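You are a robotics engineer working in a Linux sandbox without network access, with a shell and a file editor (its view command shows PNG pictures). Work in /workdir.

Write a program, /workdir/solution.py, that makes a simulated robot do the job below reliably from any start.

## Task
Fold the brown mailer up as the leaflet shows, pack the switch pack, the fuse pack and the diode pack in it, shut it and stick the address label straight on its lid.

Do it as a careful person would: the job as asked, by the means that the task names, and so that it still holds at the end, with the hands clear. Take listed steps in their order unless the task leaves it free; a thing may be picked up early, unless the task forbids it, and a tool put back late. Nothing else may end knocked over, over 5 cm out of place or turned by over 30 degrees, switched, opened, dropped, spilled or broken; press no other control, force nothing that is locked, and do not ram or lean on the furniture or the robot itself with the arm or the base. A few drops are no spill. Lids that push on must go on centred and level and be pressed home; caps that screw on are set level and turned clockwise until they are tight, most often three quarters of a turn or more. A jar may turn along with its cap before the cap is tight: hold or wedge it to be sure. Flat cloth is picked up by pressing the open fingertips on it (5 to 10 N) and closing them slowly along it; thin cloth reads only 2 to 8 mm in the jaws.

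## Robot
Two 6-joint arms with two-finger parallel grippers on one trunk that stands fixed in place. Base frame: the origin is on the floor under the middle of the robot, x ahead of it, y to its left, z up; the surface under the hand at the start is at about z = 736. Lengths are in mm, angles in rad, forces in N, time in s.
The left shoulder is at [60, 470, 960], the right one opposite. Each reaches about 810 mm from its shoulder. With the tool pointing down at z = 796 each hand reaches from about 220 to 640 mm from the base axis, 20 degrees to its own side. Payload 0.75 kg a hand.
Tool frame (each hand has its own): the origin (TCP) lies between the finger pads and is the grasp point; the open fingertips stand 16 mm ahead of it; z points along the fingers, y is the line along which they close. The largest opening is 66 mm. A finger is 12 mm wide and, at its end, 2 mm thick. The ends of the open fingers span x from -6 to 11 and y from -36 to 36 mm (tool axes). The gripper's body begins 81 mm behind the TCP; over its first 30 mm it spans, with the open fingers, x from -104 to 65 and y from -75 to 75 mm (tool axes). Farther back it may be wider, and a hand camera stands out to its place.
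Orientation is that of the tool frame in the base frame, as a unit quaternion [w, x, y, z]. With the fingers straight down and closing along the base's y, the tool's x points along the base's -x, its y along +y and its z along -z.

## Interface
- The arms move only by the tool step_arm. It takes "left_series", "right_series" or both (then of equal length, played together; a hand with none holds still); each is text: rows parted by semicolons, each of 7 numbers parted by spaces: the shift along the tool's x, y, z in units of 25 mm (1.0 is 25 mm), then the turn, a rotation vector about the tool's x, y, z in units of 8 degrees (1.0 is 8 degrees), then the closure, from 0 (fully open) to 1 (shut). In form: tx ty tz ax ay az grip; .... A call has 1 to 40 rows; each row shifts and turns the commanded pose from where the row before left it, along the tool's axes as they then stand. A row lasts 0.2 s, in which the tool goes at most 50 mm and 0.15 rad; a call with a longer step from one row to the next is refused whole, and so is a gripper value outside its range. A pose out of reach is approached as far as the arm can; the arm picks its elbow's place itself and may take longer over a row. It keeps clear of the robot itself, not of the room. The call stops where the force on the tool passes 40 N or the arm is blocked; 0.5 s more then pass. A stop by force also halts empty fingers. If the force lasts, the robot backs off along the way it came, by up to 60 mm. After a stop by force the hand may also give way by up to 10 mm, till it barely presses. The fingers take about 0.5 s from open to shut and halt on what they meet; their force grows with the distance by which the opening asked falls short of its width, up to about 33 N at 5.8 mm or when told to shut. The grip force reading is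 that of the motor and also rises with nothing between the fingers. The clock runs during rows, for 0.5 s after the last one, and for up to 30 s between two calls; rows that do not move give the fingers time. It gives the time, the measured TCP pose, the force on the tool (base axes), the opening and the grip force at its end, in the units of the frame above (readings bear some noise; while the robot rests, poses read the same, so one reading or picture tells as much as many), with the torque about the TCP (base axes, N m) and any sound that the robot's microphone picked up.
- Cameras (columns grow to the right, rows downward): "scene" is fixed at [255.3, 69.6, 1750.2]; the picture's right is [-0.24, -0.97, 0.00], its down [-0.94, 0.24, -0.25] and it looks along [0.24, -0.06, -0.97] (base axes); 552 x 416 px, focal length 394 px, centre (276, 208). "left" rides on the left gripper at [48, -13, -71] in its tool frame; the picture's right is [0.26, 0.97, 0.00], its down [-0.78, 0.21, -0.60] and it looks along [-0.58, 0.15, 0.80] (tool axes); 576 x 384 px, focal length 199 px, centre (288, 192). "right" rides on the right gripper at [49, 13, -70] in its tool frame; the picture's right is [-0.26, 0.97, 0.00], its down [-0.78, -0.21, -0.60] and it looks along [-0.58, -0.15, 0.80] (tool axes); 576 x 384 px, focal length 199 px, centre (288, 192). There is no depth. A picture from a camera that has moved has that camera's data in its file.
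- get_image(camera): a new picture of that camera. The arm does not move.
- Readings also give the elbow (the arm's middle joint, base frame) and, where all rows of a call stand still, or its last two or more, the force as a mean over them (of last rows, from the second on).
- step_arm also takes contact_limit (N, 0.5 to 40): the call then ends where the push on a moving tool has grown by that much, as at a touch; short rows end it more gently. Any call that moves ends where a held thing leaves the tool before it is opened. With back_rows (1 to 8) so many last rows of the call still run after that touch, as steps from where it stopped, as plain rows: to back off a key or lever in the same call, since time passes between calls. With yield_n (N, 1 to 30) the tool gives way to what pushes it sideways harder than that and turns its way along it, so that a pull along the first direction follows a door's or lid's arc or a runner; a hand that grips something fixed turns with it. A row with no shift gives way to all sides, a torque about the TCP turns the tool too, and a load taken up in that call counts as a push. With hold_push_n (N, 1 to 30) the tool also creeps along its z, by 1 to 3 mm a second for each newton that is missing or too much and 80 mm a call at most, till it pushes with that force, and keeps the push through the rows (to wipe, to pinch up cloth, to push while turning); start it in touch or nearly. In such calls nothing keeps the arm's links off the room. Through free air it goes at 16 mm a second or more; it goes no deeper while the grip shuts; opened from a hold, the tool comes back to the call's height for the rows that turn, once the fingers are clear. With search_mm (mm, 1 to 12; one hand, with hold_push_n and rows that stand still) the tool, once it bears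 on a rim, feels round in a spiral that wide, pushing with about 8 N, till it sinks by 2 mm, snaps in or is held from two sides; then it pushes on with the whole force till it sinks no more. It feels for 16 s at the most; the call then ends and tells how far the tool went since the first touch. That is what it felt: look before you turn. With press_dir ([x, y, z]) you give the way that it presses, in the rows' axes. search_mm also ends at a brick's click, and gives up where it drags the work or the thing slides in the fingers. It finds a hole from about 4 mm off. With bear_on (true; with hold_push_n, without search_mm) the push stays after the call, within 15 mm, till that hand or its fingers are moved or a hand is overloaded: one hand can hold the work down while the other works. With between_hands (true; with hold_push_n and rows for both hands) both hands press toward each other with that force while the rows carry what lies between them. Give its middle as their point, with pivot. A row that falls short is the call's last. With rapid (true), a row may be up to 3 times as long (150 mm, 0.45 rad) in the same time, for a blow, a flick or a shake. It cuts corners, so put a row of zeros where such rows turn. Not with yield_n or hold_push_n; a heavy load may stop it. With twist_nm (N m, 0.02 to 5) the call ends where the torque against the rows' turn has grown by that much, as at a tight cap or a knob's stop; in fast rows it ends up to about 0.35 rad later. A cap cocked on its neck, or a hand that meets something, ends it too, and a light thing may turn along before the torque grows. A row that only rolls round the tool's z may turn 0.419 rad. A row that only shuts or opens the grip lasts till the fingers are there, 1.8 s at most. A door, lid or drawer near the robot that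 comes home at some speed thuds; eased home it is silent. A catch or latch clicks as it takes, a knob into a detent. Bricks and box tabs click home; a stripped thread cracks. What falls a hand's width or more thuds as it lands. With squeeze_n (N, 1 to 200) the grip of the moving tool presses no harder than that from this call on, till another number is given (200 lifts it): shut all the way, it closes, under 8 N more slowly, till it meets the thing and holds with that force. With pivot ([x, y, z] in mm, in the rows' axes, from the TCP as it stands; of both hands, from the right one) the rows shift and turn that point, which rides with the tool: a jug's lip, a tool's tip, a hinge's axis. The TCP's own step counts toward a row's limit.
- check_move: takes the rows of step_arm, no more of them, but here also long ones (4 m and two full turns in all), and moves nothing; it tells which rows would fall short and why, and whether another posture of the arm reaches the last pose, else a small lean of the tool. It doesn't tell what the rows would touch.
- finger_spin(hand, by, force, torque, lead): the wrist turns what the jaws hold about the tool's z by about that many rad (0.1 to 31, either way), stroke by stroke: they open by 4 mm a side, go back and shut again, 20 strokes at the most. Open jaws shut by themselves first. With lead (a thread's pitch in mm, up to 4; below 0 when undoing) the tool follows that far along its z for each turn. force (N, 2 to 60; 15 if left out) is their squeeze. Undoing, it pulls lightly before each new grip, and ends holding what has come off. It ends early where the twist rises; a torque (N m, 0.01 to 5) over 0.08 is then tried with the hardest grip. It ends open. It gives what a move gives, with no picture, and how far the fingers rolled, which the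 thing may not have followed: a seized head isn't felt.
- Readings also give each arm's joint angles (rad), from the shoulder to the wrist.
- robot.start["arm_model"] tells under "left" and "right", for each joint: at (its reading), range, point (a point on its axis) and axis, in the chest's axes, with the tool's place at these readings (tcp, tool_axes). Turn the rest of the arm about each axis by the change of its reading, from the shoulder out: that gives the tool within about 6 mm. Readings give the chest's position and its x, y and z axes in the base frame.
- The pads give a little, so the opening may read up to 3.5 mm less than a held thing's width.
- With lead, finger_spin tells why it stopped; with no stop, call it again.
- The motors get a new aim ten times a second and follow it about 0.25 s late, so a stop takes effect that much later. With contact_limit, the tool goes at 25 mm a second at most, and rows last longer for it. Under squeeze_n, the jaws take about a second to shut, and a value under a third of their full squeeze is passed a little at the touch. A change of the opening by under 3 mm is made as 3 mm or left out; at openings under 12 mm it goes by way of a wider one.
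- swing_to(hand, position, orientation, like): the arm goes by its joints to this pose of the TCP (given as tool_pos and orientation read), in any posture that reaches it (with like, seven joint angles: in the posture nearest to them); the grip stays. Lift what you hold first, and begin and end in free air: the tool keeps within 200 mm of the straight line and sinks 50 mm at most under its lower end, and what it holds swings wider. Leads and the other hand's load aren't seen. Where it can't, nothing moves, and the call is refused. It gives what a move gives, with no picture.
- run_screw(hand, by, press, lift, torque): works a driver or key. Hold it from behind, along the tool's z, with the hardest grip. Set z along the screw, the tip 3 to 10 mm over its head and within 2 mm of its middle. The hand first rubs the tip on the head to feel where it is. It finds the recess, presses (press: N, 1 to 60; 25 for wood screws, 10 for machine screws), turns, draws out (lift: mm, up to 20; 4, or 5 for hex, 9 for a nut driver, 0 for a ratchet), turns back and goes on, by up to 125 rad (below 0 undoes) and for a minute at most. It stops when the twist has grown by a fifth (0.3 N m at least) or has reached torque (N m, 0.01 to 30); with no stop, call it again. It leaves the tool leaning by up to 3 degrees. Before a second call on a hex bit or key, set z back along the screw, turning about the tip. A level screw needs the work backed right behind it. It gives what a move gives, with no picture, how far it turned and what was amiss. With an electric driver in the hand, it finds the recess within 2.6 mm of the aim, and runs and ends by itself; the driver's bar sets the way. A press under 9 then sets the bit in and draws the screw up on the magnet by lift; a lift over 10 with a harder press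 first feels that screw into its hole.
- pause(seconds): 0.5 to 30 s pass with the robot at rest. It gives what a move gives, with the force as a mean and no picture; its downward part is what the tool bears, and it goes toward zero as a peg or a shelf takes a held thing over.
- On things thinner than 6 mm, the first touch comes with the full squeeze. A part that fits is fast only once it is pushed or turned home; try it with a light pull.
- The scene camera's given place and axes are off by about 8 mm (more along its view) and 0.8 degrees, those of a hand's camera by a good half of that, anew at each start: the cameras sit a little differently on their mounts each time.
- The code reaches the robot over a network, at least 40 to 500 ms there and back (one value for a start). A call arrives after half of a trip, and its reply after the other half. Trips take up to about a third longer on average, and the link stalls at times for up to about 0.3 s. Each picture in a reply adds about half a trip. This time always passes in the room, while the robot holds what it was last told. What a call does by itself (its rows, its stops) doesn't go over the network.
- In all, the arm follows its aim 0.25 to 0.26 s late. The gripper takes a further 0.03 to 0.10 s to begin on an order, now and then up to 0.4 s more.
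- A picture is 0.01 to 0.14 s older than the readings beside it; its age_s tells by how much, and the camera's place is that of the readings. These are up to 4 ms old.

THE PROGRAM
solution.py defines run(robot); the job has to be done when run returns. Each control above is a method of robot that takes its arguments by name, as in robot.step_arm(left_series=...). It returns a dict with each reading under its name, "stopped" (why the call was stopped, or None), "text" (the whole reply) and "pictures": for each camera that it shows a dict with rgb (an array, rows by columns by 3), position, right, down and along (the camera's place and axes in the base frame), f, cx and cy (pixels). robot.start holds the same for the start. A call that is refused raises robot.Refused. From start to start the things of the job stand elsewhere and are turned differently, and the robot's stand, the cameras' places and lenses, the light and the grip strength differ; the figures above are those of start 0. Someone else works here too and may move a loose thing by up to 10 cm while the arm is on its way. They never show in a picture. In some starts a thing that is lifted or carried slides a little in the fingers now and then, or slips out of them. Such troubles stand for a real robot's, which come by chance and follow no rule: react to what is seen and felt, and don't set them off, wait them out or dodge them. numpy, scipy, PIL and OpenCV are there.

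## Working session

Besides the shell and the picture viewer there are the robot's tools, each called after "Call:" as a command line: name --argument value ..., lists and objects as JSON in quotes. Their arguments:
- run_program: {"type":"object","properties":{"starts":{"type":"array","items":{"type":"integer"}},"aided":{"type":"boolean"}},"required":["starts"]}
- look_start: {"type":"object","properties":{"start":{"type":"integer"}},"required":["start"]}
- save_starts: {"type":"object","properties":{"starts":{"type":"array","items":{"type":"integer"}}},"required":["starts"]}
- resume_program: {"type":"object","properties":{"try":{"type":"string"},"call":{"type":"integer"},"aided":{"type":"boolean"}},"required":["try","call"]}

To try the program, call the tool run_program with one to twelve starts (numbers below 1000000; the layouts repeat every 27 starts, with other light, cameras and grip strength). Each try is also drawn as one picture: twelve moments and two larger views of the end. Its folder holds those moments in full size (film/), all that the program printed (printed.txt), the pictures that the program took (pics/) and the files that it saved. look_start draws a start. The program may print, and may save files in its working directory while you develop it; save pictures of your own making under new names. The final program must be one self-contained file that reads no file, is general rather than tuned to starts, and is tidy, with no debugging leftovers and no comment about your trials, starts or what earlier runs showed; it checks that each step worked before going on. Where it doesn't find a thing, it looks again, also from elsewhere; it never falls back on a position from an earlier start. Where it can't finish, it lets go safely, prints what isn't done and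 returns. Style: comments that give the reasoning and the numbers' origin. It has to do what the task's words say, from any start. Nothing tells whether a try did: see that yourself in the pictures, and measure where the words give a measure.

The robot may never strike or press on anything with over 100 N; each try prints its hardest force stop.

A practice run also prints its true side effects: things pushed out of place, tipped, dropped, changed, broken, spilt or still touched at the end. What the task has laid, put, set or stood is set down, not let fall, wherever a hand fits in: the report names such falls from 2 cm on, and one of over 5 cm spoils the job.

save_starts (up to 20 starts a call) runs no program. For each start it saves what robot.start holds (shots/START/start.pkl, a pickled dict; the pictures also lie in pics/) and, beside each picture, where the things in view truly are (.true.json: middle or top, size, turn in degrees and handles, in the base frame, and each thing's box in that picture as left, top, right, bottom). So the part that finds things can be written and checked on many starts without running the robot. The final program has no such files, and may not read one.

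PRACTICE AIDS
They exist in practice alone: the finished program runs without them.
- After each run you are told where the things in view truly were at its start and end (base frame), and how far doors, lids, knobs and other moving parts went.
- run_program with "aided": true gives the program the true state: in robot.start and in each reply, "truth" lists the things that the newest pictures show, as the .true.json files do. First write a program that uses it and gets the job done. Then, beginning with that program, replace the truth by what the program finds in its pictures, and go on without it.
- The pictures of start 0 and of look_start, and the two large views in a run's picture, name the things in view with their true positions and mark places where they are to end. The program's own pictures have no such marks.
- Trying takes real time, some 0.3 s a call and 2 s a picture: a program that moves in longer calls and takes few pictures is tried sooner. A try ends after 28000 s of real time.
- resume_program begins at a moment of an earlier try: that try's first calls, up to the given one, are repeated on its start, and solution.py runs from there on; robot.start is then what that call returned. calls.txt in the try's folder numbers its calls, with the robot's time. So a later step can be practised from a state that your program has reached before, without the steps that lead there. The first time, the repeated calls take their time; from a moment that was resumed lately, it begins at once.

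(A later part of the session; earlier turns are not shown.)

```bash
cd /workdir && cat src/50*.py; sed -n '1,140p' src/80*.py
```

```text
# ---------------------------------------------------------------------------
# The other things on the table
# ---------------------------------------------------------------------------

PACKS = {'switch pack': (56.0, 40.0), 'fuse pack': (52.0, 32.0), 'diode pack': (58.0, 36.0)}
PACK_HEIGHT = 16.0
LABEL = (70.0, 46.0)
LABEL_HEIGHT = 75.5
# The label lies on its feeder's front edge; the feeder's middle is this far along the label's y.
FEEDER, FEEDER_BEHIND = (120.0, 120.0), 60.0

# How things look from above: rectangles round one middle, with colours divided by the table's.
WHITE = (1.6, 1.4, 1.25)
LOOKS = {name: [(size, colour), (np.multiply(size, (0.89, 0.74)), WHITE)] for (name, size), colour
         in zip(PACKS.items(), ((0.35, 0.6, 1.05), (1.5, 0.35, 0.27), (0.5, 0.9, 0.48)))}
LOOKS['label'] = [(LABEL, WHITE)]
ON_TABLE, ON_FEEDER, ON_CARD = (1.0, 1.0, 1.0), (0.5, 0.47, 0.45), (0.9, 0.62, 0.42)


def hues(rgb, brightness):
    """Two colour ratios and the brightness, with the given weight; all are 0 on the table."""
    red, green, blue = np.moveaxis(rgb, 2, 0)
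    grey = rgb.mean(2)
    return np.dstack([(red - blue) / (grey + 0.1), (2 * green - red - blue) / (grey + 0.1), brightness * (grey - 1)])


def spot(view, name, ground, near, spread, yaws, cell):
    """Find a pack or the label by its looks on a ground of this colour; near is at the height of its top.
    Gives the correlation and the pose of its top."""
    width, brightness = (100, 3.0) if name == 'label' else (80, 0.4)

    def draw(yaw, ticks):
        local = apply(turn(Z, -yaw), np.stack(np.meshgrid(ticks, ticks, [0.0]), -1)[:, :, 0])
        rgb = np.full(local.shape, ground)
        for size, colour in LOOKS[name]:
            inside = (np.divide(size, 2) - abs(local[..., :2])).min(-1)
            rgb += (colour - rgb) * np.clip(inside / cell + 0.5, 0, 1)[..., None]
        return hues(cv2.GaussianBlur(rgb, (0, 0), 0.8), brightness)

    return best_match(view, hues(view.rgb, brightness), draw, width, np.asarray(near), spread, yaws, cell,
                      cv2.TM_CCOEFF_NORMED)


def spot_loose(view, name, table_z):
    """The same anywhere on the table.  The label's feeder faces the robot."""
    if name in PACKS:
        return spot(view, name, ON_TABLE, (480, 0, table_z + PACK_HEIGHT), 390, range(0, 180, 10), 3)
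    return spot(view, name, ON_FEEDER, (560, 100, table_z + LABEL_HEIGHT), 280, range(-175, 0, 5), 3)


def spot_closely(view, name, ground, guess, spread=25.0, turns=24):
    """The same for a thing whose pose is roughly known; it need not lie level."""
    score, view = 0.0, copy.copy(view)
    for spread, yaws, cell in ((spread, range(-turns, turns + 1, 4), 2.0), (3.0, np.arange(-4, 4.1, 0.5), 0.7)):
        eye, view.pose = view.pose, inverse(guess) @ view.pose
        score, found = spot(view, name, ground, np.zeros(3), spread, yaws, cell)
        guess, view.pose = guess @ found, eye
    return score, guess


def disc(radius):
    return cv2.getStructuringElement(cv2.MORPH_ELLIPSE, (2 * int(radius) + 1,) * 2)


def morph(mask, operation, radius):
    return cv2.morphologyEx(mask.astype(np.uint8), operation, disc(radius)) > 0


def rectangle_corners(size, z=0.0):
    return np.array([(-1, -1, 1), (1, -1, 1), (1, 1, 1), (-1, 1, 1)]) * [size[0] / 2, size[1] / 2, z]


class Room:
    """What hands and mailer have to keep clear of, as plan views with a height each.

    A thing's picture, cast on the table from the scene camera, covers its true
    footprint, so the plans err on the safe side."""

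    CELL = 4.0
    XS, YS = np.arange(-200, 1200, CELL), np.arange(-1100, 1100, CELL)
    # The robot's mounting plate ends at this x and z; a turret stands under each shoulder.
    PLATE_X, PLATE_Z, TURRET = 187.0, 833.0, 85.0

    def __init__(self, view, mailer, found):
        self.table_z, label = mailer.pose[2, 3], found['label']
        self.places = np.stack(np.meshgrid(self.XS, self.YS, [self.table_z], indexing='ij'), -1)[:, :, 0]
        pixels = view.project(self.places)
        bare = (cv2.GaussianBlur(abs(view.warmth), (0, 0), 1) < 0.085) & view.table & (view.grey > 0.5)
        plate = self.places[..., 0] < self.PLATE_X
        bare = self.large(morph((view.sample(bare, pixels) > 0.5) & ~plate, cv2.MORPH_OPEN, 2))
        hull = cv2.convexHull(self.places[bare][:, :2].astype(np.float32))
        hull = cv2.approxPolyDP(hull, 6, True)[:, 0]
        sides = np.roll(hull, -1, 0) - hull
        self.inward = -unit(sides[sides[:, 0].argmin()])  # along the table's left edge
        rightward = self.inward[::-1] * [1, -1]
        self.off_table = self.distances(self.polygon(hull))
        self.from_edge = self.distances(~self.polygon(hull))
        # The table goes on behind the leaflets and to the right of the picture.
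        top = self.polygon(np.concatenate([hull + a * self.inward + b * rightward
                                           for a in (0, 500) for b in (0, 500)]))
        known = [mailer.corners(name) for name in NAMES]
        known += [apply(found[name], rectangle_corners(size)) for name, size in PACKS.items()]
        feeder = np.concatenate([apply(label, rectangle_corners(FEEDER, z) + FEEDER_BEHIND * Y)
                                 for z in (0, -LABEL_HEIGHT)])
        known += [feeder, apply(label, rectangle_corners(LABEL))]
        known = np.any([self.polygon(view.ground(view.project(c), self.table_z)) for c in known], 0)
        things = morph(top & ~plate & ~morph(bare, cv2.MORPH_DILATE, 1) & ~morph(known, cv2.MORPH_DILATE, 3),
                       cv2.MORPH_OPEN, 3)
        depth = self.places[..., :2] @ self.inward - (hull @ self.inward).min()
        turrets = np.any([norm((self.places - s) * LEVEL) < self.TURRET for s in SHOULDER.values()], 0)
        # Small things are as low as the wooden block, large ones as the torch; the leaflets stand at the back.
        self.layers = {'things': (self.distances(things), self.table_z + 40),
                       'large things': (self.distances(self.large(things)), self.table_z + 82),
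                       'leaflets': (self.distances(self.large(things & (depth > 400))), self.table_z + 270),
                       'feeder': (self.distances(self.polygon(feeder)), label[2, 3]),
                       'label': (self.distances(self.polygon(apply(label, rectangle_corners(LABEL)))), label[2, 3]),
                       'plate': (self.distances(plate), self.PLATE_Z),
                       'turrets': (self.distances(turrets), 1000.0)}
        self.put_packs(found)

    def put_packs(self, poses):
        plan = np.zeros(self.places.shape[:2], bool)
        for name in PACKS.keys() & poses.keys():
            plan |= self.polygon(apply(poses[name], rectangle_corners(PACKS[name])))
        self.layers['packs'] = (self.distances(plan), self.table_z + PACK_HEIGHT)

    def polygon(self, points):
        """The plan of the points' convex hull."""
        cells = np.rint((points[:, :2] - [self.XS[0], self.YS[0]]) / self.CELL).astype(np.int32)
        plan = np.zeros(self.places.shape[:2], np.uint8)
        return cv2.fillConvexPoly(plan, cv2.convexHull(cells[:, ::-1].copy()), 1) > 0

    def large(self, plan):
        """The plan's connected patches of more than 80 cm2."""
        labels, _ = ndimage.label(plan)
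        return plan & (np.bincount(labels.ravel())[labels] * self.CELL ** 2 > 8000)

    def distances(self, plan):
        cells = cv2.distanceTransform((~plan).astype(np.uint8), cv2.DIST_L2, cv2.DIST_MASK_PRECISE)
        return np.minimum(cells, 1000) * np.float32(self.CELL)

    def cells(self, points):
        return tuple(np.clip((points[..., k] - ticks[0]) / self.CELL + 0.5, 0, len(ticks) - 1).astype(np.int32)
                     for k, ticks in enumerate((self.XS, self.YS)))

    def clearance(self, balls, layers=None):
        """The least gap between a set of balls and the things in the room."""
        cells, nearest = self.cells(balls), np.inf
        for distances, top in (self.layers[name] for name in layers or self.layers):
            nearest = np.minimum(nearest, distances[cells] ** 2 + np.maximum(balls[..., 2] - top, 0) ** 2)
        return (np.sqrt(nearest) - balls[..., 3]).min(-1)

    def crowding(self, mailer, stations):
        """How badly the mailer, in its present shape, lies at these stations: from 0 (well) to 1 (not at all)."""
        rim = apply(mailer.at(np.eye(4)).frames[EDGE_PANEL], EDGE_POINT)[::3]
        rim = moved_balls(stations, np.c_[rim, np.zeros(len(rim))])
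        raised = rim[:, rim[0, :, 2] > self.table_z + 25]
        corners = moved_balls(stations, np.c_[PANELS['bottom'].outline, np.zeros((4, 2))])
        tight = [(35 - self.clearance(rim, ('things', 'large things', 'feeder'))) / 30,
                 np.minimum((20 - self.clearance(rim, ('packs',))) / 20, 0.95),  # a pack may at worst be nudged
                 self.off_table[self.cells(corners)].max(1) / 45,
                 self.off_table[self.cells(rim)].max(1) / 400]
        if raised.size:
            tight.append((30 - self.clearance(raised, ('plate', 'label', 'leaflets'))) / 25)
        return np.max(tight, 0)
# ---------------------------------------------------------------------------
# Fetching and packing
# ---------------------------------------------------------------------------

PACK_SQUEEZE = 12  # the packs are light cartons
SURE = 0.6  # a thing's picture correlates with its looks by more than this


class Packer(Handler):
    def anchor(self, name):
        return self.things[name] @ shift(-height_of(name) * Z)

    def errand(self, shape, name):
        """The delivery of a thing that has yet to be picked up.  That has its own cost, and needs room."""
        def toll(arm, ways, stations):
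            stroke = taking(name, ways)
            return (way_costs(self.room, arm, stroke, anchor[None]) / 2
                    + blocking(shape, stations, swept_balls(arm, stroke, slice(None), anchor)))

        anchor = self.anchor(name)
        return delivery(shape, name, taking(name, pack_grips() if name in PACKS else label_grips()).ways, toll)

    def fetch(self, name):
        """Slide the mailer to where it can take the thing, then pick that up with the grip that suits."""
        self.room.put_packs({other: pose for other, pose in self.things.items() if other != name})
        task = self.errand(self.shape, name)
        stroke = taking(name, task.strokes[0].ways)
        if any(way_costs(self.room, arm, stroke, self.anchor(name)[None]).min() < np.inf for arm in self.rig.arms):
            arm, stroke, way, _ = self.arrange(task)[0]
            self.pick_up(name, Part(arm, taking(name, some(stroke.ways, [way])), 0, self.anchor(name)))
        else:
            self.reposition(name, stroke)

    def pick_up(self, name, part):
        """The thing is looked at again from close by."""
        arm, rig, first = part.arm, self.rig, self.keys(part)[0]
        self.travel({arm: (arm.solve(first.tool), first.gap), rig.other(arm): (PARKED, OPEN)})
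        if name in PACKS:
            score, pose = spot_closely(rig.view(arm), name, ON_TABLE, part.anchor @ shift(PACK_HEIGHT * Z))
            if score < SURE:
                del self.things[name]
                raise Setback(f'the {name} is not where it was')
            part, rig.squeeze = part._replace(anchor=pose @ shift(-PACK_HEIGHT * Z)), PACK_SQUEEZE
        keys = self.keys(part)
        self.reach_in(part)
        rig.move(self.path(part, keys[2:3]))
        arm.load = Load(name, some(part.stroke.ways, [part.way]), width_of(name))
        rig.move(self.path(part, keys[3:4]))
        if arm.reading('gripper_width') > arm.load.width + 4:
            arm.load = None
            raise Setback(f'the {name} is askew in the hand')
        rig.move(self.path(part, keys[4:]))
        del self.things[name]

    def reposition(self, name, wanted):
        """Pick a pack up anyhow and set it down nearby, where the wanted stroke can take it."""
        old, stroke, room = self.anchor(name), taking(name, any_grips()), self.room
        spots = old @ lying(*self.random.normal(0, 50, (2, 2000)), 0, self.random.uniform(0, 360, 2000))
        balls = moved_balls(spots, np.array([[0, 0, 0, 50.0]]))
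        spots = spots[(room.clearance(balls) > 0) & (room.from_edge[room.cells(balls[:, 0])] > 45)]
        costs = np.array([way_costs(room, arm, stroke, old[None]) + way_costs(room, arm, stroke, spots)
                          + (way_costs(room, arm, wanted, spots).min(1) + Stations.apart(spots, old) / 100)[:, None]
                          for arm in self.rig.arms])
        if name not in PACKS or costs.min(initial=np.inf) == np.inf:
            raise Setback(f'the {name} is out of reach')
        arm, spot, way = np.unravel_index(costs.argmin(), costs.shape)
        pick, put = (Part(self.rig.arms[arm], stroke, way, anchor) for anchor in (old, spots[spot]))
        needed = np.vstack([swept_balls(*pick), swept_balls(*put)])[None]
        self.arrange(stow_pack(name, wanted.ways, lambda arm, ways, stations: blocking(self.shape, stations, needed)))
        self.pick_up(name, pick)
        self.set_down(put)

    def set_down(self, part):
        """The reverse of picking up."""
        arm, keys = part.arm, self.keys(part)[::-1]
        self.travel({arm: (arm.solve(keys[0].tool), arm.gap)})
        self.rig.move(self.path(part, keys[:4]).wait(0.6))
        self.things[arm.load.name] = part.anchor @ shift(PACK_HEIGHT * Z)
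        self.let_go(arm)
        self.rig.move(self.path(part, keys[4:]))

    def deliver(self, name):
        """Bring a pack or the label to its place, from wherever it has got to."""
        for _ in range(2):  # a pack may first have to be turned
            if name in self.things:
                self.fetch(name)
        for arm in self.rig.arms:
            if arm.load and name in PACKS:
                self.perform(self.engage(stow_pack(name, arm.load.grip, only(arm))))
                self.let_go(arm)
            elif arm.load:
                self.apply_label(arm)
        pose = self.find(name)
        if name == 'label' and name not in self.things:
            self.perform(self.engage(press_label(self.shape, inverse(self.mailer.pose) @ pose)))
        if name not in self.things:
            self.delivered.add(name)

    def views_of(self, targets):
        """Ever more pictures: from where the cameras are, then from above each target."""
        yield from map(self.rig.view, self.rig.arms)
        self.park()
        yield self.rig.view()
        for target, arm in itertools.product(targets, self.rig.arms):
            for posture in self.viewpoints(arm, target, (200, 320), 60, (60, 88))[:1]:
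                self.travel({arm: (posture, OPEN), self.rig.other(arm): (PARKED, OPEN)})
                yield self.rig.view(arm)

    def find(self, name):
        """Look for a thing at its place in or on the mailer, and else wherever it may lie about."""
        place = self.mailer.pose @ pack_place(name) if name in PACKS else self.mailer.frame['lid'] @ LABEL_PLACE
        around = [place[:3, 3] + offset for offset in (0, 160 * Y, 160 * X, -160 * Y, -160 * X)]
        for view in self.views_of(around):
            score, pose = spot_closely(view, name, ON_CARD, place)
            if score > SURE:
                return pose
            score, pose = spot_loose(view, name, self.rig.table_z)
            if score > SURE:
                self.things[name] = pose
                return pose
        raise Setback(f'the {name} is not in sight')

    def apply_label(self, arm):
        """The label may have shifted in the fingers, so the scene camera checks it while it hovers over the lid."""
        rig, grip = self.rig, arm.load.grip
        worker, presser = self.arrange(stick_label(self.shape, grip, only(arm)))
        if not self.approach([worker]):
            raise Setback('the mailer has moved')
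        meant = arm.tool() @ turn(X, -LABEL_SLOPE * grip.finger[0], TIP) @ inverse(grip.axes[0])
        score, found = spot_closely(rig.view(), 'label', ON_CARD, meant)
        if score < SURE:
            self.let_go(arm)
            raise Setback('the label is not in the hand')
        worker.stroke.ways.axes[worker.way] = inverse(found) @ meant @ grip.axes[0]
        self.take_hold(worker)
        self.travel({presser.arm: (presser.arm.solve(self.keys(presser)[0].tool), 0)})
        self.take_hold(presser)
        self.let_go(arm)
        rig.move(self.path(worker, self.keys(worker)[3:]))
        self.lift_off(presser.arm)
```

```bash
cd /workdir && cat src/75*.py; cat > /tmp/a.py <<'E'
import sys; sys.path[:0]=['/workdir/dev']
from t_pick import *
b=bench('101_start3/state_434'); n='fuse pack'; print({k:ps(v) for k,v in b.things.items()})
b.room.put_packs({o:p for o,p in b.things.items() if o!=n})
for g in (any_grips(),pack_grips()):
  s=taking(n,g)
  for a in b.rig.arms: print(way_costs(b.room,a,s,b.anchor(n)[None]).round())
print(b.room.from_edge[b.room.cells(b.anchor(n)[:3,3])],{k:v[0][b.room.cells(b.anchor(n)[:3,3])] for k,v in b.room.layers.items()})
E
python3 /tmp/a.py
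```

```text
# ---------------------------------------------------------------------------
# The packs and the label
# ---------------------------------------------------------------------------
# A grip is the tool's pose in the frame of a thing, which lies in the middle
# of its top.  Grips take the place of the axes in a stroke's ways.

TRAY = Mailer().bent({name: 90 for name in NAMES if 'wall' in name or 'ear' in name})
# The packs go in side by side, in this order, and close together, as the lid's wings need the room at both ends.
# For each: the x at which it enters, the x at which it ends, and how far above the floor it is let go.
# No finger fits between two packs, so the tips stay just above the neighbour's top.
PACK_PLACES = {'switch pack': (-28, -28, 0), 'fuse pack': (16, -5, 8), 'diode pack': (34, 34, 8)}
# Where the leaflet has the label, on the outside of the lid.
LABEL_PLACE = turn(X, 180, (0, 82, 0)) @ shift(18 * X)
LABEL_SLOPE = 13  # of the hand that takes the label; any flatter, and it would meet the table


def grips(spots, azimuths, elevations, rolls):
    ways = all_ways(spots, azimuths, elevations, rolls)
    return ways._replace(axes=placed(ways.axes, TIP, ways.spot), finger=np.where(ways.axes[:, 2, 1] > 0, -1, 1))


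def pack_grips():
    """Across the pack, leaning along it: in the box the hand has to lean away from the lid."""
    return grips([(x, 0, -7) for x in (-14, -7, 0, 7, 14)], (0, 180), (67, 71, 75, 79, 83), [0])


def any_grips():
    return grips([(0, 0, -10)], (0, 180), (55, 65, 75, 85), (0, 180))


def label_grips():
    """On the edge that overhangs the feeder."""
    ways = grips([(x, -14, 0) for x in (-26, 0, 26)], np.arange(-150, -29, 15), [LABEL_SLOPE], (90, 270))
    return some(ways, abs(ways.spot[:, 0] + 34 * ways.axes[:, 0, 2]) < 13)


def height_of(name):
    return PACK_HEIGHT if name in PACKS else LABEL_HEIGHT


def width_of(name):
    return PACKS[name][1] if name in PACKS else 0.0


def taking(name, ways):
    """Pick a thing up.  This is told in a frame on the table under it.  The label is drawn off its feeder forward."""
    width, pose = width_of(name), shift(height_of(name) * Z)
    away = 10 * Z if name in PACKS else 14 * Z - 12 * Y

    def keys_for(shape, ways):
        around = Key(pose @ ways.axes, width + 22, shape, speed=30)
        held = around._replace(gap=max(width - 8, 0), wait=1.4)
        clear = held._replace(tool=shift(away) @ held.tool, wait=0.0)
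        return [backed_off(around, 55, 5), backed_off(around, 18, 0), around, held, clear, backed_off(clear, 0, 40)]

    return Stroke(Mailer(shift(1e4 * X)), ways._replace(cost=np.zeros(len(ways.cost))), keys_for, picking=True)


def pack_place(name):
    return lying(PACK_PLACES[name][1], 4, CARD + PACK_HEIGHT, 90)


def either_way(ways):
    """Each grip twice: follow is by how much the thing is turned where it ends."""
    turns = np.repeat([0, 180], len(ways.cost))
    return some(ways, np.tile(np.arange(len(ways.cost)), 2))._replace(follow=turns, cost=np.zeros(len(turns)))


def stow_pack(name, ways, toll):
    """Lower a pack into the box and move it to its place, which pushes its neighbour along."""
    width, (entry, end, hover) = width_of(name), PACK_PLACES[name]
    walls = [f'{side} {part}' for side in SIDES for part in ('wall top', 'inner wall')]

    def keys_for(shape, ways):
        down = Key(shift(hover * Z) @ pack_place(name) @ turn(Z, ways.follow) @ ways.axes, width - 8, shape, walls, 20)
        entered = down._replace(tool=shift((entry - end) * X) @ down.tool)
        free = down._replace(gap=width + 6, wait=0.8)
        return [backed_off(entered, 45, 45 - hover), backed_off(entered, 0, 22 - hover), entered, down, free,
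                backed_off(free, 0, 20)._replace(speed=40), backed_off(free, 45, 45)._replace(gap=OPEN)]

    return Task([Stroke(TRAY, either_way(ways), keys_for, toll=toll)])


def stick_label(shape, ways, toll):
    """Lay the label on the lid, far edge first, so steeply that the lower finger clears the box.  The other
    hand presses it on, well away from the fingers that hold it.  Then these let go and slide out."""
    def keys_for(shape, ways):
        place = shape.frame['lid'] @ LABEL_PLACE @ turn(Z, ways.follow)
        down = Key(place @ shift(4 * Z) @ ways.axes @ turn(X, -14 * ways.finger, TIP), 0, shape, NAMES, 12, wait=0.4)
        free = down._replace(tool=down.tool @ shift(-7 * np.outer(ways.finger, Y)), gap=14.0)
        out = free._replace(tool=shift(-30 * unit(free.tool[:, :3, 2] * LEVEL)) @ free.tool, wait=0.0)
        return [backed_off(down, 0, 50), backed_off(down, 0, 26), down, free, out, backed_off(out, 50, 20)]

    ways, place = either_way(ways), shape.frame['lid'] @ LABEL_PLACE
    # Upside down the label is as straight, but it is better if it reads like the print on the lid.
    ways = ways._replace(spot=apply(place @ turn(Z, ways.follow) @ ways.axes, TIP), cost=ways.follow / 60)
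    spots = apply(place, [(x, y, 0) for x in (-22, 0, 22) for y in (-14, 14)])
    return Task([Stroke(shape, ways, keys_for, toll=toll), pressing(shape, spots, push=-8 * Z)], no_nearer_than(27))


def press_label(shape, pose):
    """Dab the label down all over; rubbing would drag the box along."""
    spots = apply(pose, [(x, y, 0) for x in (0, 14, 28, -14, -28) for y in (0, 16, -16)])

    def keys_for(shape, ways):
        dabs = [Key(touching(ways.axes, 1, 0, spot, -Z), 0, shape, speed=25, push=-7 * Z, wait=0.4) for spot in spots]
        hops = [key for dab in dabs for key in (backed_off(dab, 0, 8), dab, backed_off(dab, 0, 8))]
        return [backed_off(dabs[0], 20, 25), *hops, backed_off(dabs[0], 60, 10)._replace(gap=OPEN)]

    return Task([Stroke(shape, all_ways(spots[:1], ALL_ROUND[::2], (54, 68, 80), UPPER_ROLLS), keys_for)])


def delivery(shape, name, ways, toll):
    return stow_pack(name, ways, toll) if name in PACKS else stick_label(shape, ways, toll)


def only(chosen):
    """A toll that leaves a stroke to one arm."""
    return lambda arm, ways, stations: 0 if arm is chosen else np.inf


def blocking(shape, stations, balls):
    """By station and set of balls: inf where the mailer is in their way, else 0."""
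    balls = moved_balls(inverse(stations)[:, None], balls.reshape(-1, 4)).reshape(len(stations), *balls.shape)
    return np.where((shape.distance(balls[..., :3]) - balls[..., 3]).min(-1) > 20, 0, np.inf)
{'diode pack': '(432.0,168.0)/140.0', 'label': '(494.0,157.0)/-90.0', 'fuse pack': '(267.0,150.0)/90.0'}
[[inf inf inf inf inf inf inf inf inf inf inf inf inf inf inf inf]]
[[inf inf inf inf inf inf inf inf inf inf inf inf inf inf inf inf]]
[[inf inf inf inf inf inf inf inf inf inf inf inf inf inf inf inf inf inf inf inf inf inf inf inf inf inf inf inf inf inf inf inf inf inf inf inf inf inf inf inf inf inf inf inf inf inf inf inf inf inf]]
[[inf inf inf inf inf inf inf inf inf inf inf inf inf inf inf inf inf inf inf inf inf inf inf inf inf inf inf inf inf inf inf inf inf inf inf inf inf inf inf inf inf inf inf inf inf inf inf inf inf inf]]
84.0 {'things': np.float32(379.68408), 'large things': np.float32(379.68408), 'leaflets': np.float32(379.68408), 'feeder': np.float32(228.0), 'label': np.float32(204.0), 'plate': np.float32(84.0), 'turrets': np.float32(295.13388), 'packs': np.float32(133.50656)}
```

```bash
cd /workdir && python3 - <<'E'
exec(open('dev/ed.py').read())
# (a) route
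sub('60','''        balls = arm.balls(joints, gap)
        nearest = np.minimum(self.mailer.distance(balls[..., :3]), balls[..., 2] - self.rig.table_z)
        return np.min([(nearest - balls[..., 3]).min(-1), self.room.clearance(balls),
                       balls_apart(balls, other_balls), 3 * trunk_gap(arm.shoulder, arm.tool(joints))], 0)
''','''        """By posture, the arm's gaps to the mailer, the table, the other things, the other arm and the trunk."""
        balls = arm.balls(joints, gap)
        return np.stack([(self.mailer.distance(balls[..., :3]) - balls[..., 3]).min(-1),
                         (balls[..., 2] - balls[..., 3]).min(-1) - self.rig.table_z, self.room.clearance(balls),
                         balls_apart(balls, other_balls), 3 * trunk_gap(arm.shoulder, arm.tool(joints))], -1)
''')
sub('60',"way = np.r_[0, np.cumsum(norm(np.diff(arm.tool(fine)[:, :3, 3], axis=0)))]","way = np.r_[0, np.cumsum(norm(np.diff(arm.tool(fine)[:, :3, 3], axis=0)))][:, None]")
sub('60',"clear.min() > min(6, clear[0] - 2, clear[-1] - 2):","np.all(clear > (clear[[0, -1]] - 2).min(0, initial=8)):")
sub('60','''                joints = self.route(arm, *goals[arm], standing[self.rig.other(arm)], wanted)
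                if joints is None:
                    break
                standing[arm] = arm.balls(*goals[arm])
''','''                standing[arm] = arm.balls(*goals[arm])
                if balls_apart(*standing.values()) < 0:
                    break
                joints = self.route(arm, *goals[arm], standing[self.rig.other(arm)], wanted)
                if joints is None:
                    break
''')
sub('60',"other.balls(other.q, other.gap)) > clear]","other.balls(other.q, other.gap)).min(-1) > clear]")
# (b)
sub('70',"    return lambda a, b: ((a - b) @ across / limit) ** 4\n","    return lambda a, b: np.where(abs((a - b) @ across) < 1.4 * limit, ((a - b) @ across / limit) ** 4, np.inf)\n")
# (c)
sub('55',"*(key(shape, out, 0, 48, push=-3 * Z, speed=25) for out in (12, -20))]","*(key(shape, out, 2, 48, speed=25) for out in (12, -20))]")
# (d)
sub('55','''def flap_length(name):''','''def rocking(shape, name, spots, goal, force):
    """The shut fingertips press a panel down, at one of these spots of the blank, until the goal is reached."""
    def keys_for(shape, ways):
        arc = [Key(touching(ways.axes, 1, 0, apply(bent.frame[name], ways.spot), -Z), 0, bent, speed=40)
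               for bent in on_the_way(shape, [goal])]
        home = arc[-1]._replace(push=-force * Z, wait=1.5)
        return [backed_off(arc[0], 30, 25), backed_off(arc[0], 0, 10), *arc, home, backed_off(home, 0, 8), backed_off(home, 30, 25)]

    return Stroke(shape, all_ways(spots, ALL_ROUND[::2], (43, 54, 68, 80), UPPER_ROLLS), keys_for)


def flap_length(name):''')
sub('70','''    """With the back wall held down, all that lies before it is one long lever."""
''','''    """With the back wall held down, all that lies before it is one long lever.
    Once that crease is broken, the blank is a seesaw."""
    if shape.slope('back wall') - 2 * shape.angles['bottom'] > 20:
        return Task([rocking(shape, 'lid', spots_on('lid', (40, 80), (-30, 0, 30), CARD), {'bottom': shape.angles['back wall']}, 0)])
''')
sub('70','''    if shape.slope('back wall') - 2 * shape.angles['bottom'] > 20:''','''    if shape.angles['back wall'] > shape.angles['bottom'] + 15:''')
sub('70','''def fold_back_wall(''','''def lay_down(shape):
    return Task([rocking(shape, 'bottom', on_card((60, 110, 140), (0, -30)), {'bottom': 0}, 0)])


def fold_back_wall(''')
sub('90','''    yield Step('fold the back wall',''','''    yield Step('lay the blank down', lay_down, {'bottom': 0}, lambda shape: shape.angles['bottom'] < 10)
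    yield Step('fold the back wall',''')
sub('90',"""{'lid': 90, 'tuck': 90}, lambda shape: shape.shut)
""","""{'lid': 90, 'tuck': 90}, past({'lid': 68}))
    yield Step('press the lid home', press_lid, {'lid': 90, 'tuck': 90}, lambda shape: shape.shut)
""")
sub('70','''    tops = [(sx * 80.5, y, 66.5) for sx in BOTH for y in (-30, -10, 10)]
    return Task([shutting(shape, stages), pressing(shape, tops, [{'lid': a} for a in (30, 60, 90)], -14 * Z)])
''','''    # The other hand holds the box down by a side's top.  It comes from outside, so as not to catch the lid.
    tops = [(sx * 81, y, 66.5) for sx in BOTH for y in (-30, -10, 10)]
    holder = pressing(shape, tops, [{'lid': a} for a in (30, 60, 80, 90)], -14 * Z)
    return Task([shutting(shape, stages), holder.keeping(holder.ways.axes[:, 0, 2] * holder.ways.spot[:, 0] < -35)])


def press_lid(shape):
    return Task([rocking(shape, 'lid', spots_on('lid', 85, (-30, 0, 30)), {'lid': 91, 'tuck': 89}, 20)])
''')
sub('55','''    def thinned(self, count):
        """A copy with no more than that many ways, cheap ones by preference."""
        kept = np.argsort(self.ways.cost + np.random.default_rng(0).uniform(0, 3, len(self.ways.cost)))[:count]
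        thin = copy.copy(self)
        thin.ways, thin.keys = some(self.ways, kept), [key._replace(tool=key.tool[kept]) for key in self.keys]
        return thin
''','''    def keeping(self, index):
        """A copy with only these ways."""
        kept = copy.copy(self)
        kept.ways, kept.keys = some(self.ways, index), [key._replace(tool=key.tool[index]) for key in self.keys]
        return kept

    def thinned(self, count):
        """A copy with no more than that many ways, cheap ones by preference."""
        return self.keeping(np.argsort(self.ways.cost + np.random.default_rng(0).uniform(0, 3, len(self.ways.cost)))[:count])
''')
sub('20',"self.slope('lid') > 172","self.slope('lid') > 176")
sub('75','''def grips(spots, azimuths, elevations, rolls):
    ways = all_ways(spots, azimuths, elevations, rolls)
''','''def grips(spots, azimuths, elevations, rolls):
    ways = all_ways(spots, azimuths, elevations, rolls)
''')
sub('75','''    return grips([(0, 0, -10)], (0, 180), (55, 65, 75, 85), (0, 180))
''','''    """Across the pack, leaning far along it or a little to its side."""
    ways = grips([(0, 0, -10)], range(0, 360, 90), (55, 65, 75, 85), range(0, 360, 90))
    return some(ways, abs(ways.axes[:, 1, 1]) > 0.95)
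''')
sub('50',"np.minimum((20 - self.clearance(rim, ('packs',))) / 20, 0.95),  # a pack may at worst be nudged","np.minimum((20 - self.clearance(rim, ('packs',))) / 20, 1),  # a pack may at worst be nudged")
E
cat all.sh; cat src/40*.py
```

```text
#!/bin/bash
# all.sh tail [layouts]: mock over layouts
cd /workdir; python3 build.py dev/aid.py dev/$1.py || exit; L=${@:2}; [ -z "$L" ] && L=$(seq 0 26)
export OMP_NUM_THREADS=1 OPENBLAS_NUM_THREADS=1
echo $L | tr ' ' '\n' | xargs -P2 -I{} sh -c 'timeout 500 python3 dev/mock.py {} >/dev/null 2>&1'
for s in $L; do f=/tmp/mock/$s/log.txt; if grep -q DONE $f; then echo -n "$s:d$(grep -c drag $f)t$(grep -c tow $f)s$(grep -c SETB $f) "; else echo -n "$s:FAIL[$(tail -1 $f | cut -d" " -f3- | sed "s/SETBACK //;s/there is no place.*/place/;s/the arms find no hold.*/hold/" | cut -c1-150)] "; fi; done
# ---------------------------------------------------------------------------
# Seeing the mailer
# ---------------------------------------------------------------------------


def camera_pose(picture):
    axes = Rotation.from_matrix(np.c_[picture['right'], picture['down'], picture['along']])
    return pose_of(axes.as_matrix(), picture['position'])


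def table_colour(picture):
    """The table is the coldest large surface in the room; it serves as the grey card."""
    rgb = cv2.GaussianBlur(np.asarray(picture['rgb'], np.float32), (0, 0), 1.5).reshape(-1, 3)
    rgb = rgb[rgb.min(1) > 55]
    warmth = np.log(rgb[:, 0] / rgb[:, 2])
    usual = np.percentile(warmth, 6)
    for _ in range(3):
        like = abs(warmth - usual) < 0.05
        usual = np.median(warmth[like])
    return np.median(rgb[like], 0)


class View:
    """A picture, the pose of its camera and what its colours mean.
    Colours are divided by the table's, which takes out the camera's cast."""

    def __init__(self, picture, pose, table):
        self.pose = pose
        self.focal = picture['f']
        self.centre = np.array([picture['cx'], picture['cy']]) - 0.5
        self.rgb = cv2.GaussianBlur(np.asarray(picture['rgb'], np.float32), (0, 0), 0.6) / table
        self.grey = self.rgb.mean(2)
        red, green, blue = np.moveaxis(np.log(cv2.GaussianBlur(self.rgb, (0, 0), 0.6) + 0.02), 2, 0)
        # Colour ratios hardly change in shadow.  Warmth is 0 for the table, 0.12 for
        # the feeder, 0.22 for the robot, 0.5 for the floor and 0.63 for the card.
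        self.warmth, self.tint = red - blue, green - (red + blue) / 2
        self.card = (abs(self.warmth - 0.7) < 0.2) & (abs(self.tint - 0.03) < 0.08) & (self.grey > 0.2)
        self.table = (abs(self.warmth) < 0.11) & (abs(self.tint) < 0.07) & (self.grey > 0.4)
        # This mix is zero on card however it is lit, and 1 on the table.  Being linear,
        # it has its steepest slope right on a blurred edge, which a ratio would not.
        self.not_card = (self.rgb[..., 2] - 0.52 * self.rgb[..., 0]) / 0.48

    @property
    def eye(self):
        return self.pose[:3, 3]

    def project(self, points):
        local = (points - self.eye) @ self.pose[:3, :3]
        return self.centre + self.focal * local[..., :2] / np.maximum(local[..., 2:], 1e-3)

    def ground(self, pixels, height):
        """Where the rays through these pixels reach that height."""
        pixels = (np.asarray(pixels, float) - self.centre) / self.focal
        ray = rotate(self.pose, np.concatenate([pixels, np.ones_like(pixels[..., :1])], -1))
        return self.eye + ray * (height - self.eye[2]) / np.minimum(ray[..., 2:], -1e-3)

    def sample(self, image, pixels, outside=0.0):
        return ndimage.map_coordinates(np.asarray(image, np.float32), [pixels[..., 1], pixels[..., 0]],
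                                       order=1, cval=outside)


Edges = namedtuple('Edges', 'panel point pixel normal slope behind')


def visible_edges(view, mailer):
    """The panels' edges that the view should show.

    normal points out of the panel in the picture, slope is how the edge moves
    along it (px per mm) when its point moves, behind is the panel that shows
    beyond the edge (-1: none).
    """
    frames = mailer.frames[EDGE_PANEL]
    middle, out, face = apply(frames, EDGE_POINT), rotate(frames, EDGE_NORMAL), frames[:, :3, 2]
    to_eye = unit(view.eye - middle)
    # Where the cut face shows, the outline is made by its far rim.
    point = middle - MID * face * np.sign(dot(face, to_eye) * dot(out, to_eye))[:, None]
    across = unit(np.cross(np.cross(face, out), to_eye))
    across *= np.sign(dot(across, out))[:, None]
    pixel = view.project(point)
    jacobian = np.stack([view.project(point + 0.01 * axis) - pixel for axis in (X, Y, Z)], -1) / 0.01
    tangent = unit(np.einsum('nij,nj->ni', jacobian, np.cross(face, out)))
    normal = tangent[:, ::-1] * [1, -1]
    slope = np.einsum('ni,nij->nj', normal, jacobian)
    sign = np.sign(dot(slope, across))[:, None]
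    margin = MID + 2.5 / np.maximum(abs(dot(slope, across)), 0.05)
    _, covered = mailer.cast(view.eye, middle - out)
    behind, depth = mailer.cast(view.eye, middle + across * margin[:, None])
    keep = ((covered > -2) & (depth > -3 * margin) & (abs(dot(face, to_eye)) > 0.05)
            & (pixel > 3).all(1) & (pixel < 2 * view.centre - 3).all(1) & (dot(to_eye, view.pose[:3, 2]) < -0.3))
    return Edges(*(a[keep] for a in (EDGE_PANEL, point, pixel, normal * sign, slope * sign, behind)))


def outline_offsets(view, mailer, reach):
    """The edges of card against table that are found within reach (px), and how far off they lie."""
    edges = visible_edges(view, mailer)
    edges = Edges(*(a[edges.behind < 0] for a in edges))
    steps = np.arange(-reach - 3, reach + 3.1, 0.5)
    line = edges.pixel[:, None] + edges.normal[:, None] * steps[:, None]
    value, card, table = (view.sample(image, line) for image in (view.not_card, view.card, view.table))
    rise = value[:, 8:-4] - value[:, 4:-8]
    proper = (card[:, :-12] + card[:, 2:-10] > 0.5) & (table[:, 12:] > 0.5)
    best = np.clip((rise * proper).argmax(1), 1, rise.shape[1] - 2)
    before, peak, after = (rise[np.arange(len(best)), best + k] for k in (-1, 0, 1))
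    found = proper[np.arange(len(best)), best] & (peak > 0.12) & (peak >= np.maximum(before, after))
    offset = steps[6:-6][best] + 0.25 * (after - before) / np.maximum(2 * peak - before - after, 1e-6)
    return Edges(*(a[found] for a in edges)), offset[found]


def edge_wrenches(edges, frame):
    """How far (px) each edge moves per unit of a twist given in this frame."""
    point, slope = apply(inverse(frame), edges.point), edges.slope @ frame[:3, :3]
    return np.c_[np.cross(point, slope), slope]


def robust_step(jacobian, offset, scale, stiffness, drift):
    """One least-squares step that heeds outliers little.  The unknowns are held
    to their first values by the stiffness matrix and have drifted from them."""
    step = np.zeros(len(drift))
    for _ in range(4):
        weight = 1 / (1 + ((offset - jacobian @ step) / scale) ** 2)
        information = jacobian.T @ (jacobian * weight[:, None])
        step = np.linalg.solve(information + stiffness, jacobian.T @ (weight * offset) - stiffness @ drift)
    return step, information


def fit_camera(view, mailer, reaches=(14, 10, 6, 4, 2, 2)):
    """Move the view's camera until the mailer's outline fits.  Gives the information
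    matrix of the camera's twist and the number of edge points that fit."""
    stiffness = np.diag(np.repeat([0.05, 30.0], 3) ** -2)
    for reach in reaches:
        edges, offset = outline_offsets(view, mailer, reach)
        step, information = robust_step(-edge_wrenches(edges, view.pose), offset, reach / 5, stiffness, np.zeros(6))
        view.pose = view.pose @ nudge(step)
    return information, (abs(offset) < 0.7).sum()


def best_match(view, evidence, draw, size, near, spread, yaws, cell, method):
    """Slide the templates draw(yaw, ticks), size wide, over a level plan of the evidence,
    within the spread of the point near.  Gives the best score and its pose."""
    half, slack = int(size / 2 / cell), int(spread / cell)
    ticks = cell * np.arange(-half - slack, half + slack + 1)
    pixels = view.project(near + np.stack(np.meshgrid(ticks, ticks, [0.0]), -1)[:, :, 0])
    plan = cv2.remap(evidence.astype(np.float32), np.clip(pixels, -9, 9999).astype(np.float32), None,
                     cv2.INTER_LINEAR)
    found = []
    for yaw in yaws:
        template = draw(yaw, ticks[slack:len(ticks) - slack]).astype(np.float32)
        _, score, _, corner = cv2.minMaxLoc(cv2.matchTemplate(plan, template, method))
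        found.append((score, *ticks[np.add(corner, half)], yaw))
    score, x, y, yaw = max(found)
    return score, lying(near[0] + x, near[1] + y, near[2], yaw)


def search(view, mailer, spread, yaws, cell=5.0):
    """Find the mailer, in its present shape, by its silhouette.  Gives the score (up to 1) and the mailer."""
    near = mailer.pose[:3, 3]

    def draw(yaw, ticks):
        trial = mailer.at(lying(*near, yaw))
        shape = np.zeros((len(ticks),) * 2, np.uint8)
        for name in NAMES:
            corners = (view.ground(view.project(trial.corners(name)), near[2]) - near)[:, :2]
            cv2.fillPoly(shape, [np.rint(np.clip((corners - ticks[0]) / cell, -999, 999)).astype(np.int32)], 1)
        # Card is expected inside the silhouette and table in a band round it.
        template = 2.0 * shape - cv2.dilate(shape, np.ones((9, 9)))
        return template / abs(template).sum()

    score, pose = best_match(view, 1.0 * view.card - view.table, draw, 660, near, spread, yaws, cell, cv2.TM_CCORR)
    return score, mailer.at(pose)


def fit_mailer(views, mailer, reaches=(8, 5, 3, 2)):
    """Refine where the mailer lies from its outline in these views.  Each camera may
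    give a little, by what calibration leaves.  Also gives the number of edge points that fit."""
    sigma = np.r_[0.1, 20, 20, np.tile(np.repeat([0.003, 0.8], 3), len(views))]
    drift = np.zeros(len(sigma))
    for reach in reaches:
        rows, offsets = [], []
        for k, view in enumerate(views):
            edges, offset = outline_offsets(view, mailer, reach)
            row = np.zeros((len(offset), len(sigma)))
            row[:, :3] = edge_wrenches(edges, mailer.pose)[:, 2:5]
            row[:, 3 + 6 * k:9 + 6 * k] = -edge_wrenches(edges, view.pose)
            rows.append(row)
            offsets.append(offset)
        offsets = np.concatenate(offsets)
        step, _ = robust_step(np.concatenate(rows), offsets, reach / 5, np.diag(sigma ** -2), drift)
        drift += step
        mailer = mailer.at(mailer.pose @ nudge(np.r_[0, 0, step[:3], 0]))
        for k, view in enumerate(views):
            view.pose = view.pose @ nudge(step[3 + 6 * k:9 + 6 * k])
    return mailer, (abs(offsets) < 0.7).sum()
```

```bash
cd /workdir && sed -i "s#import sys,os,gzip,pickle; sys.path.insert(0,'/workdir')#import sys,os,gzip,pickle; sys.path.insert(0,os.environ.get('SOLDIR','/workdir'))#" dev/mock.py && sed -i 's#^export OMP#mkdir -p /tmp/allsol; cp solution.py /tmp/allsol/; export SOLDIR=/tmp/allsol OMP#; s/xargs -P2/xargs -P${P:-2}/' all.sh && (P=1 nohup ./all.sh x_job > /tmp/all.txt 2>&1 &) ; cat > dev/looks.py <<'E'
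"""the looks of a run: looks(run) -> list of dict(n, step, inspect, cams=[(file,name,pose)], true Mailer, before Mailer)"""
import sys,os,glob,gzip,json,pickle; sys.path[:0]=['/workdir','/workdir/dev']
from lib import *; from lp import entries; from PIL import Image
SHORT={'bottom':'tip','front wall':'F','back wall':'B','right front ear':'RFe','right back ear':'RBe','left front ear':'LFe','left back ear':'LBe','right outer wall':'Ro','right wall top':'Rt','right inner wall':'Ri','left outer wall':'Lo','left wall top':'Lt','left inner wall':'Li','lid':'lid','right wing':'Rw','left wing':'Lw','tuck':'tuck'}
def looks(run):
    d=f'/workdir/runs/{run}'; c=f'{d}/looks.pkl'
    if os.path.exists(c): return pickle.load(open(c,'rb'))
    E=entries(run); S=sorted(glob.glob(d+'/state_*.gz'),key=lambda f:int(f.split('_')[-1][:-3])); st=pickle.load(gzip.open(S[0]))
    F=sorted(glob.glob(d+'/pics/*.png'),key=lambda f:int(os.path.basename(f).split('_')[0])); G=[n for n in E if E[n]['call']=='get_image']; F=dict(zip(G,F[-len(G):]))
    folds={int(l.split()[0]):l for l in open(d+'/log.txt') if ' FOLD ' in l or ' DELIVER ' in l}
    out=[]; last=None
    for n,e in E.items():
        if e['call']!='get_image': last=e; continue
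        name=e['camera']; assert F[n].endswith(name+'.png'),(n,F[n])
        if n<=st['n'] or last is None: continue
        if name=='scene': out.append(dict(n=n,cams=[],belief=e['mailer'],run=run)); pose=st['rig']['scene_pose']
        elif not out or out[-1]['n']!=n-1: continue
        else:
            sent,q,sense,push,zero,trim,foot,mount=e['cmd'][name]
            rep=pose_of(Rotation.from_quat(np.roll(last[name+'_orientation'],-1)).as_matrix(),last[name+'_tool_pos'])
            pose=foot@forward(SHOULDER[name],backward(SHOULDER[name],rep)+zero)@mount
        o=out[-1]; o['n']=n; o['cams'].append((F[n],name,pose,st['rig']['table_colours'][name])); m,A=e['true']; A=dict(A,bottom=m['tilt']*(m['tilt']>3))
        P=lying(*m['centre'][:2],st['rig']['table_z'],m['yaw']); o['true']=(P@shift(-51.5*(1-cosd(A['bottom']))*Y),A)
        o['things']={t['name']:t for t in e.get('truth') or [] if 'pack' in t['name'] or 'address' in t['name']} if name=='scene' else o['things']
        l=next((l for k,l in folds.items() if k>=n),'? ? ? ? ?'); o['step']=' '.join(w for w in l.split('->')[0].split()[4:] if len(w)>1 and w[0]!='@'); o['inspect']=n in folds and '@' in l
    pickle.dump(out,open(c,'wb')); return out
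def views(o):
    V=[]
    for f,name,pose,table in o['cams']:
        p=json.load(open(f[:-3]+'json')); p['rgb']=np.array(Image.open(f).convert('RGB')); v=View(p,pose,table); v.raw=p['rgb']; v.name=name; V.append(v)
    return V
def overlay(V,Ms,size=330):
    T=[]
    for v in V:
        px=np.concatenate([v.project(Ms[0].corners(n)) for n in NAMES]); H,W=v.raw.shape[:2]
        lo=np.clip(px.min(0)-12,0,[W-40,H-40]).astype(int); hi=np.clip(px.max(0)+12,lo+40,[W,H]).astype(int); k=size/(hi-lo).max()
        im=np.zeros((size,size,3),np.uint8); c=cv2.resize(v.raw[lo[1]:hi[1],lo[0]:hi[0]],None,fx=k,fy=k,interpolation=cv2.INTER_CUBIC)[:size,:size]; im[:c.shape[0],:c.shape[1]]=c
        for M,col in zip(Ms[1:],[(0,255,0),(255,0,0)]):
            for p in (visible_edges(v,M).pixel[::2]-lo+.5)*k-.5: cv2.circle(im,tuple(map(int,np.rint(p))),0,col)
        T.append(im)
    return np.hstack(T+[0*T[0]]*(3-len(T)))
def show(rows,f='s'): Image.fromarray(np.vstack(rows)).save(f'/workdir/v/{f}.png')
E
python3 build.py; cat > /tmp/a.py <<'E'
import sys; sys.path[:0]=['/workdir/dev']
from looks import *
L=[o for o in looks('101_start6') if o['inspect']]; print([(o['n'],o['step']) for o in L])
R=[overlay(views(o),[Mailer(*o['true'])],260) for o in L[:14]]
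show([np.hstack(R[i:i+2]) for i in (0,2,4,6,12)])
E
python3 /tmp/a.py
```

```text
[(258, 'tip blank up'), (282, 'fold front wall'), (317, 'fold back wall'), (357, 'fold right back ear'), (383, 'crease right wall top'), (404, 'fold right front ear'), (433, 'set right side up'), (465, 'roll right side in'), (488, 'fold left back ear'), (510, 'crease left wall top'), (532, 'fold left front ear'), (558, 'roll left side in'), (680, 'fold right wing'), (702, 'fold left wing'), (723, 'crease tuck flap'), (745, 'shut lid')]
```

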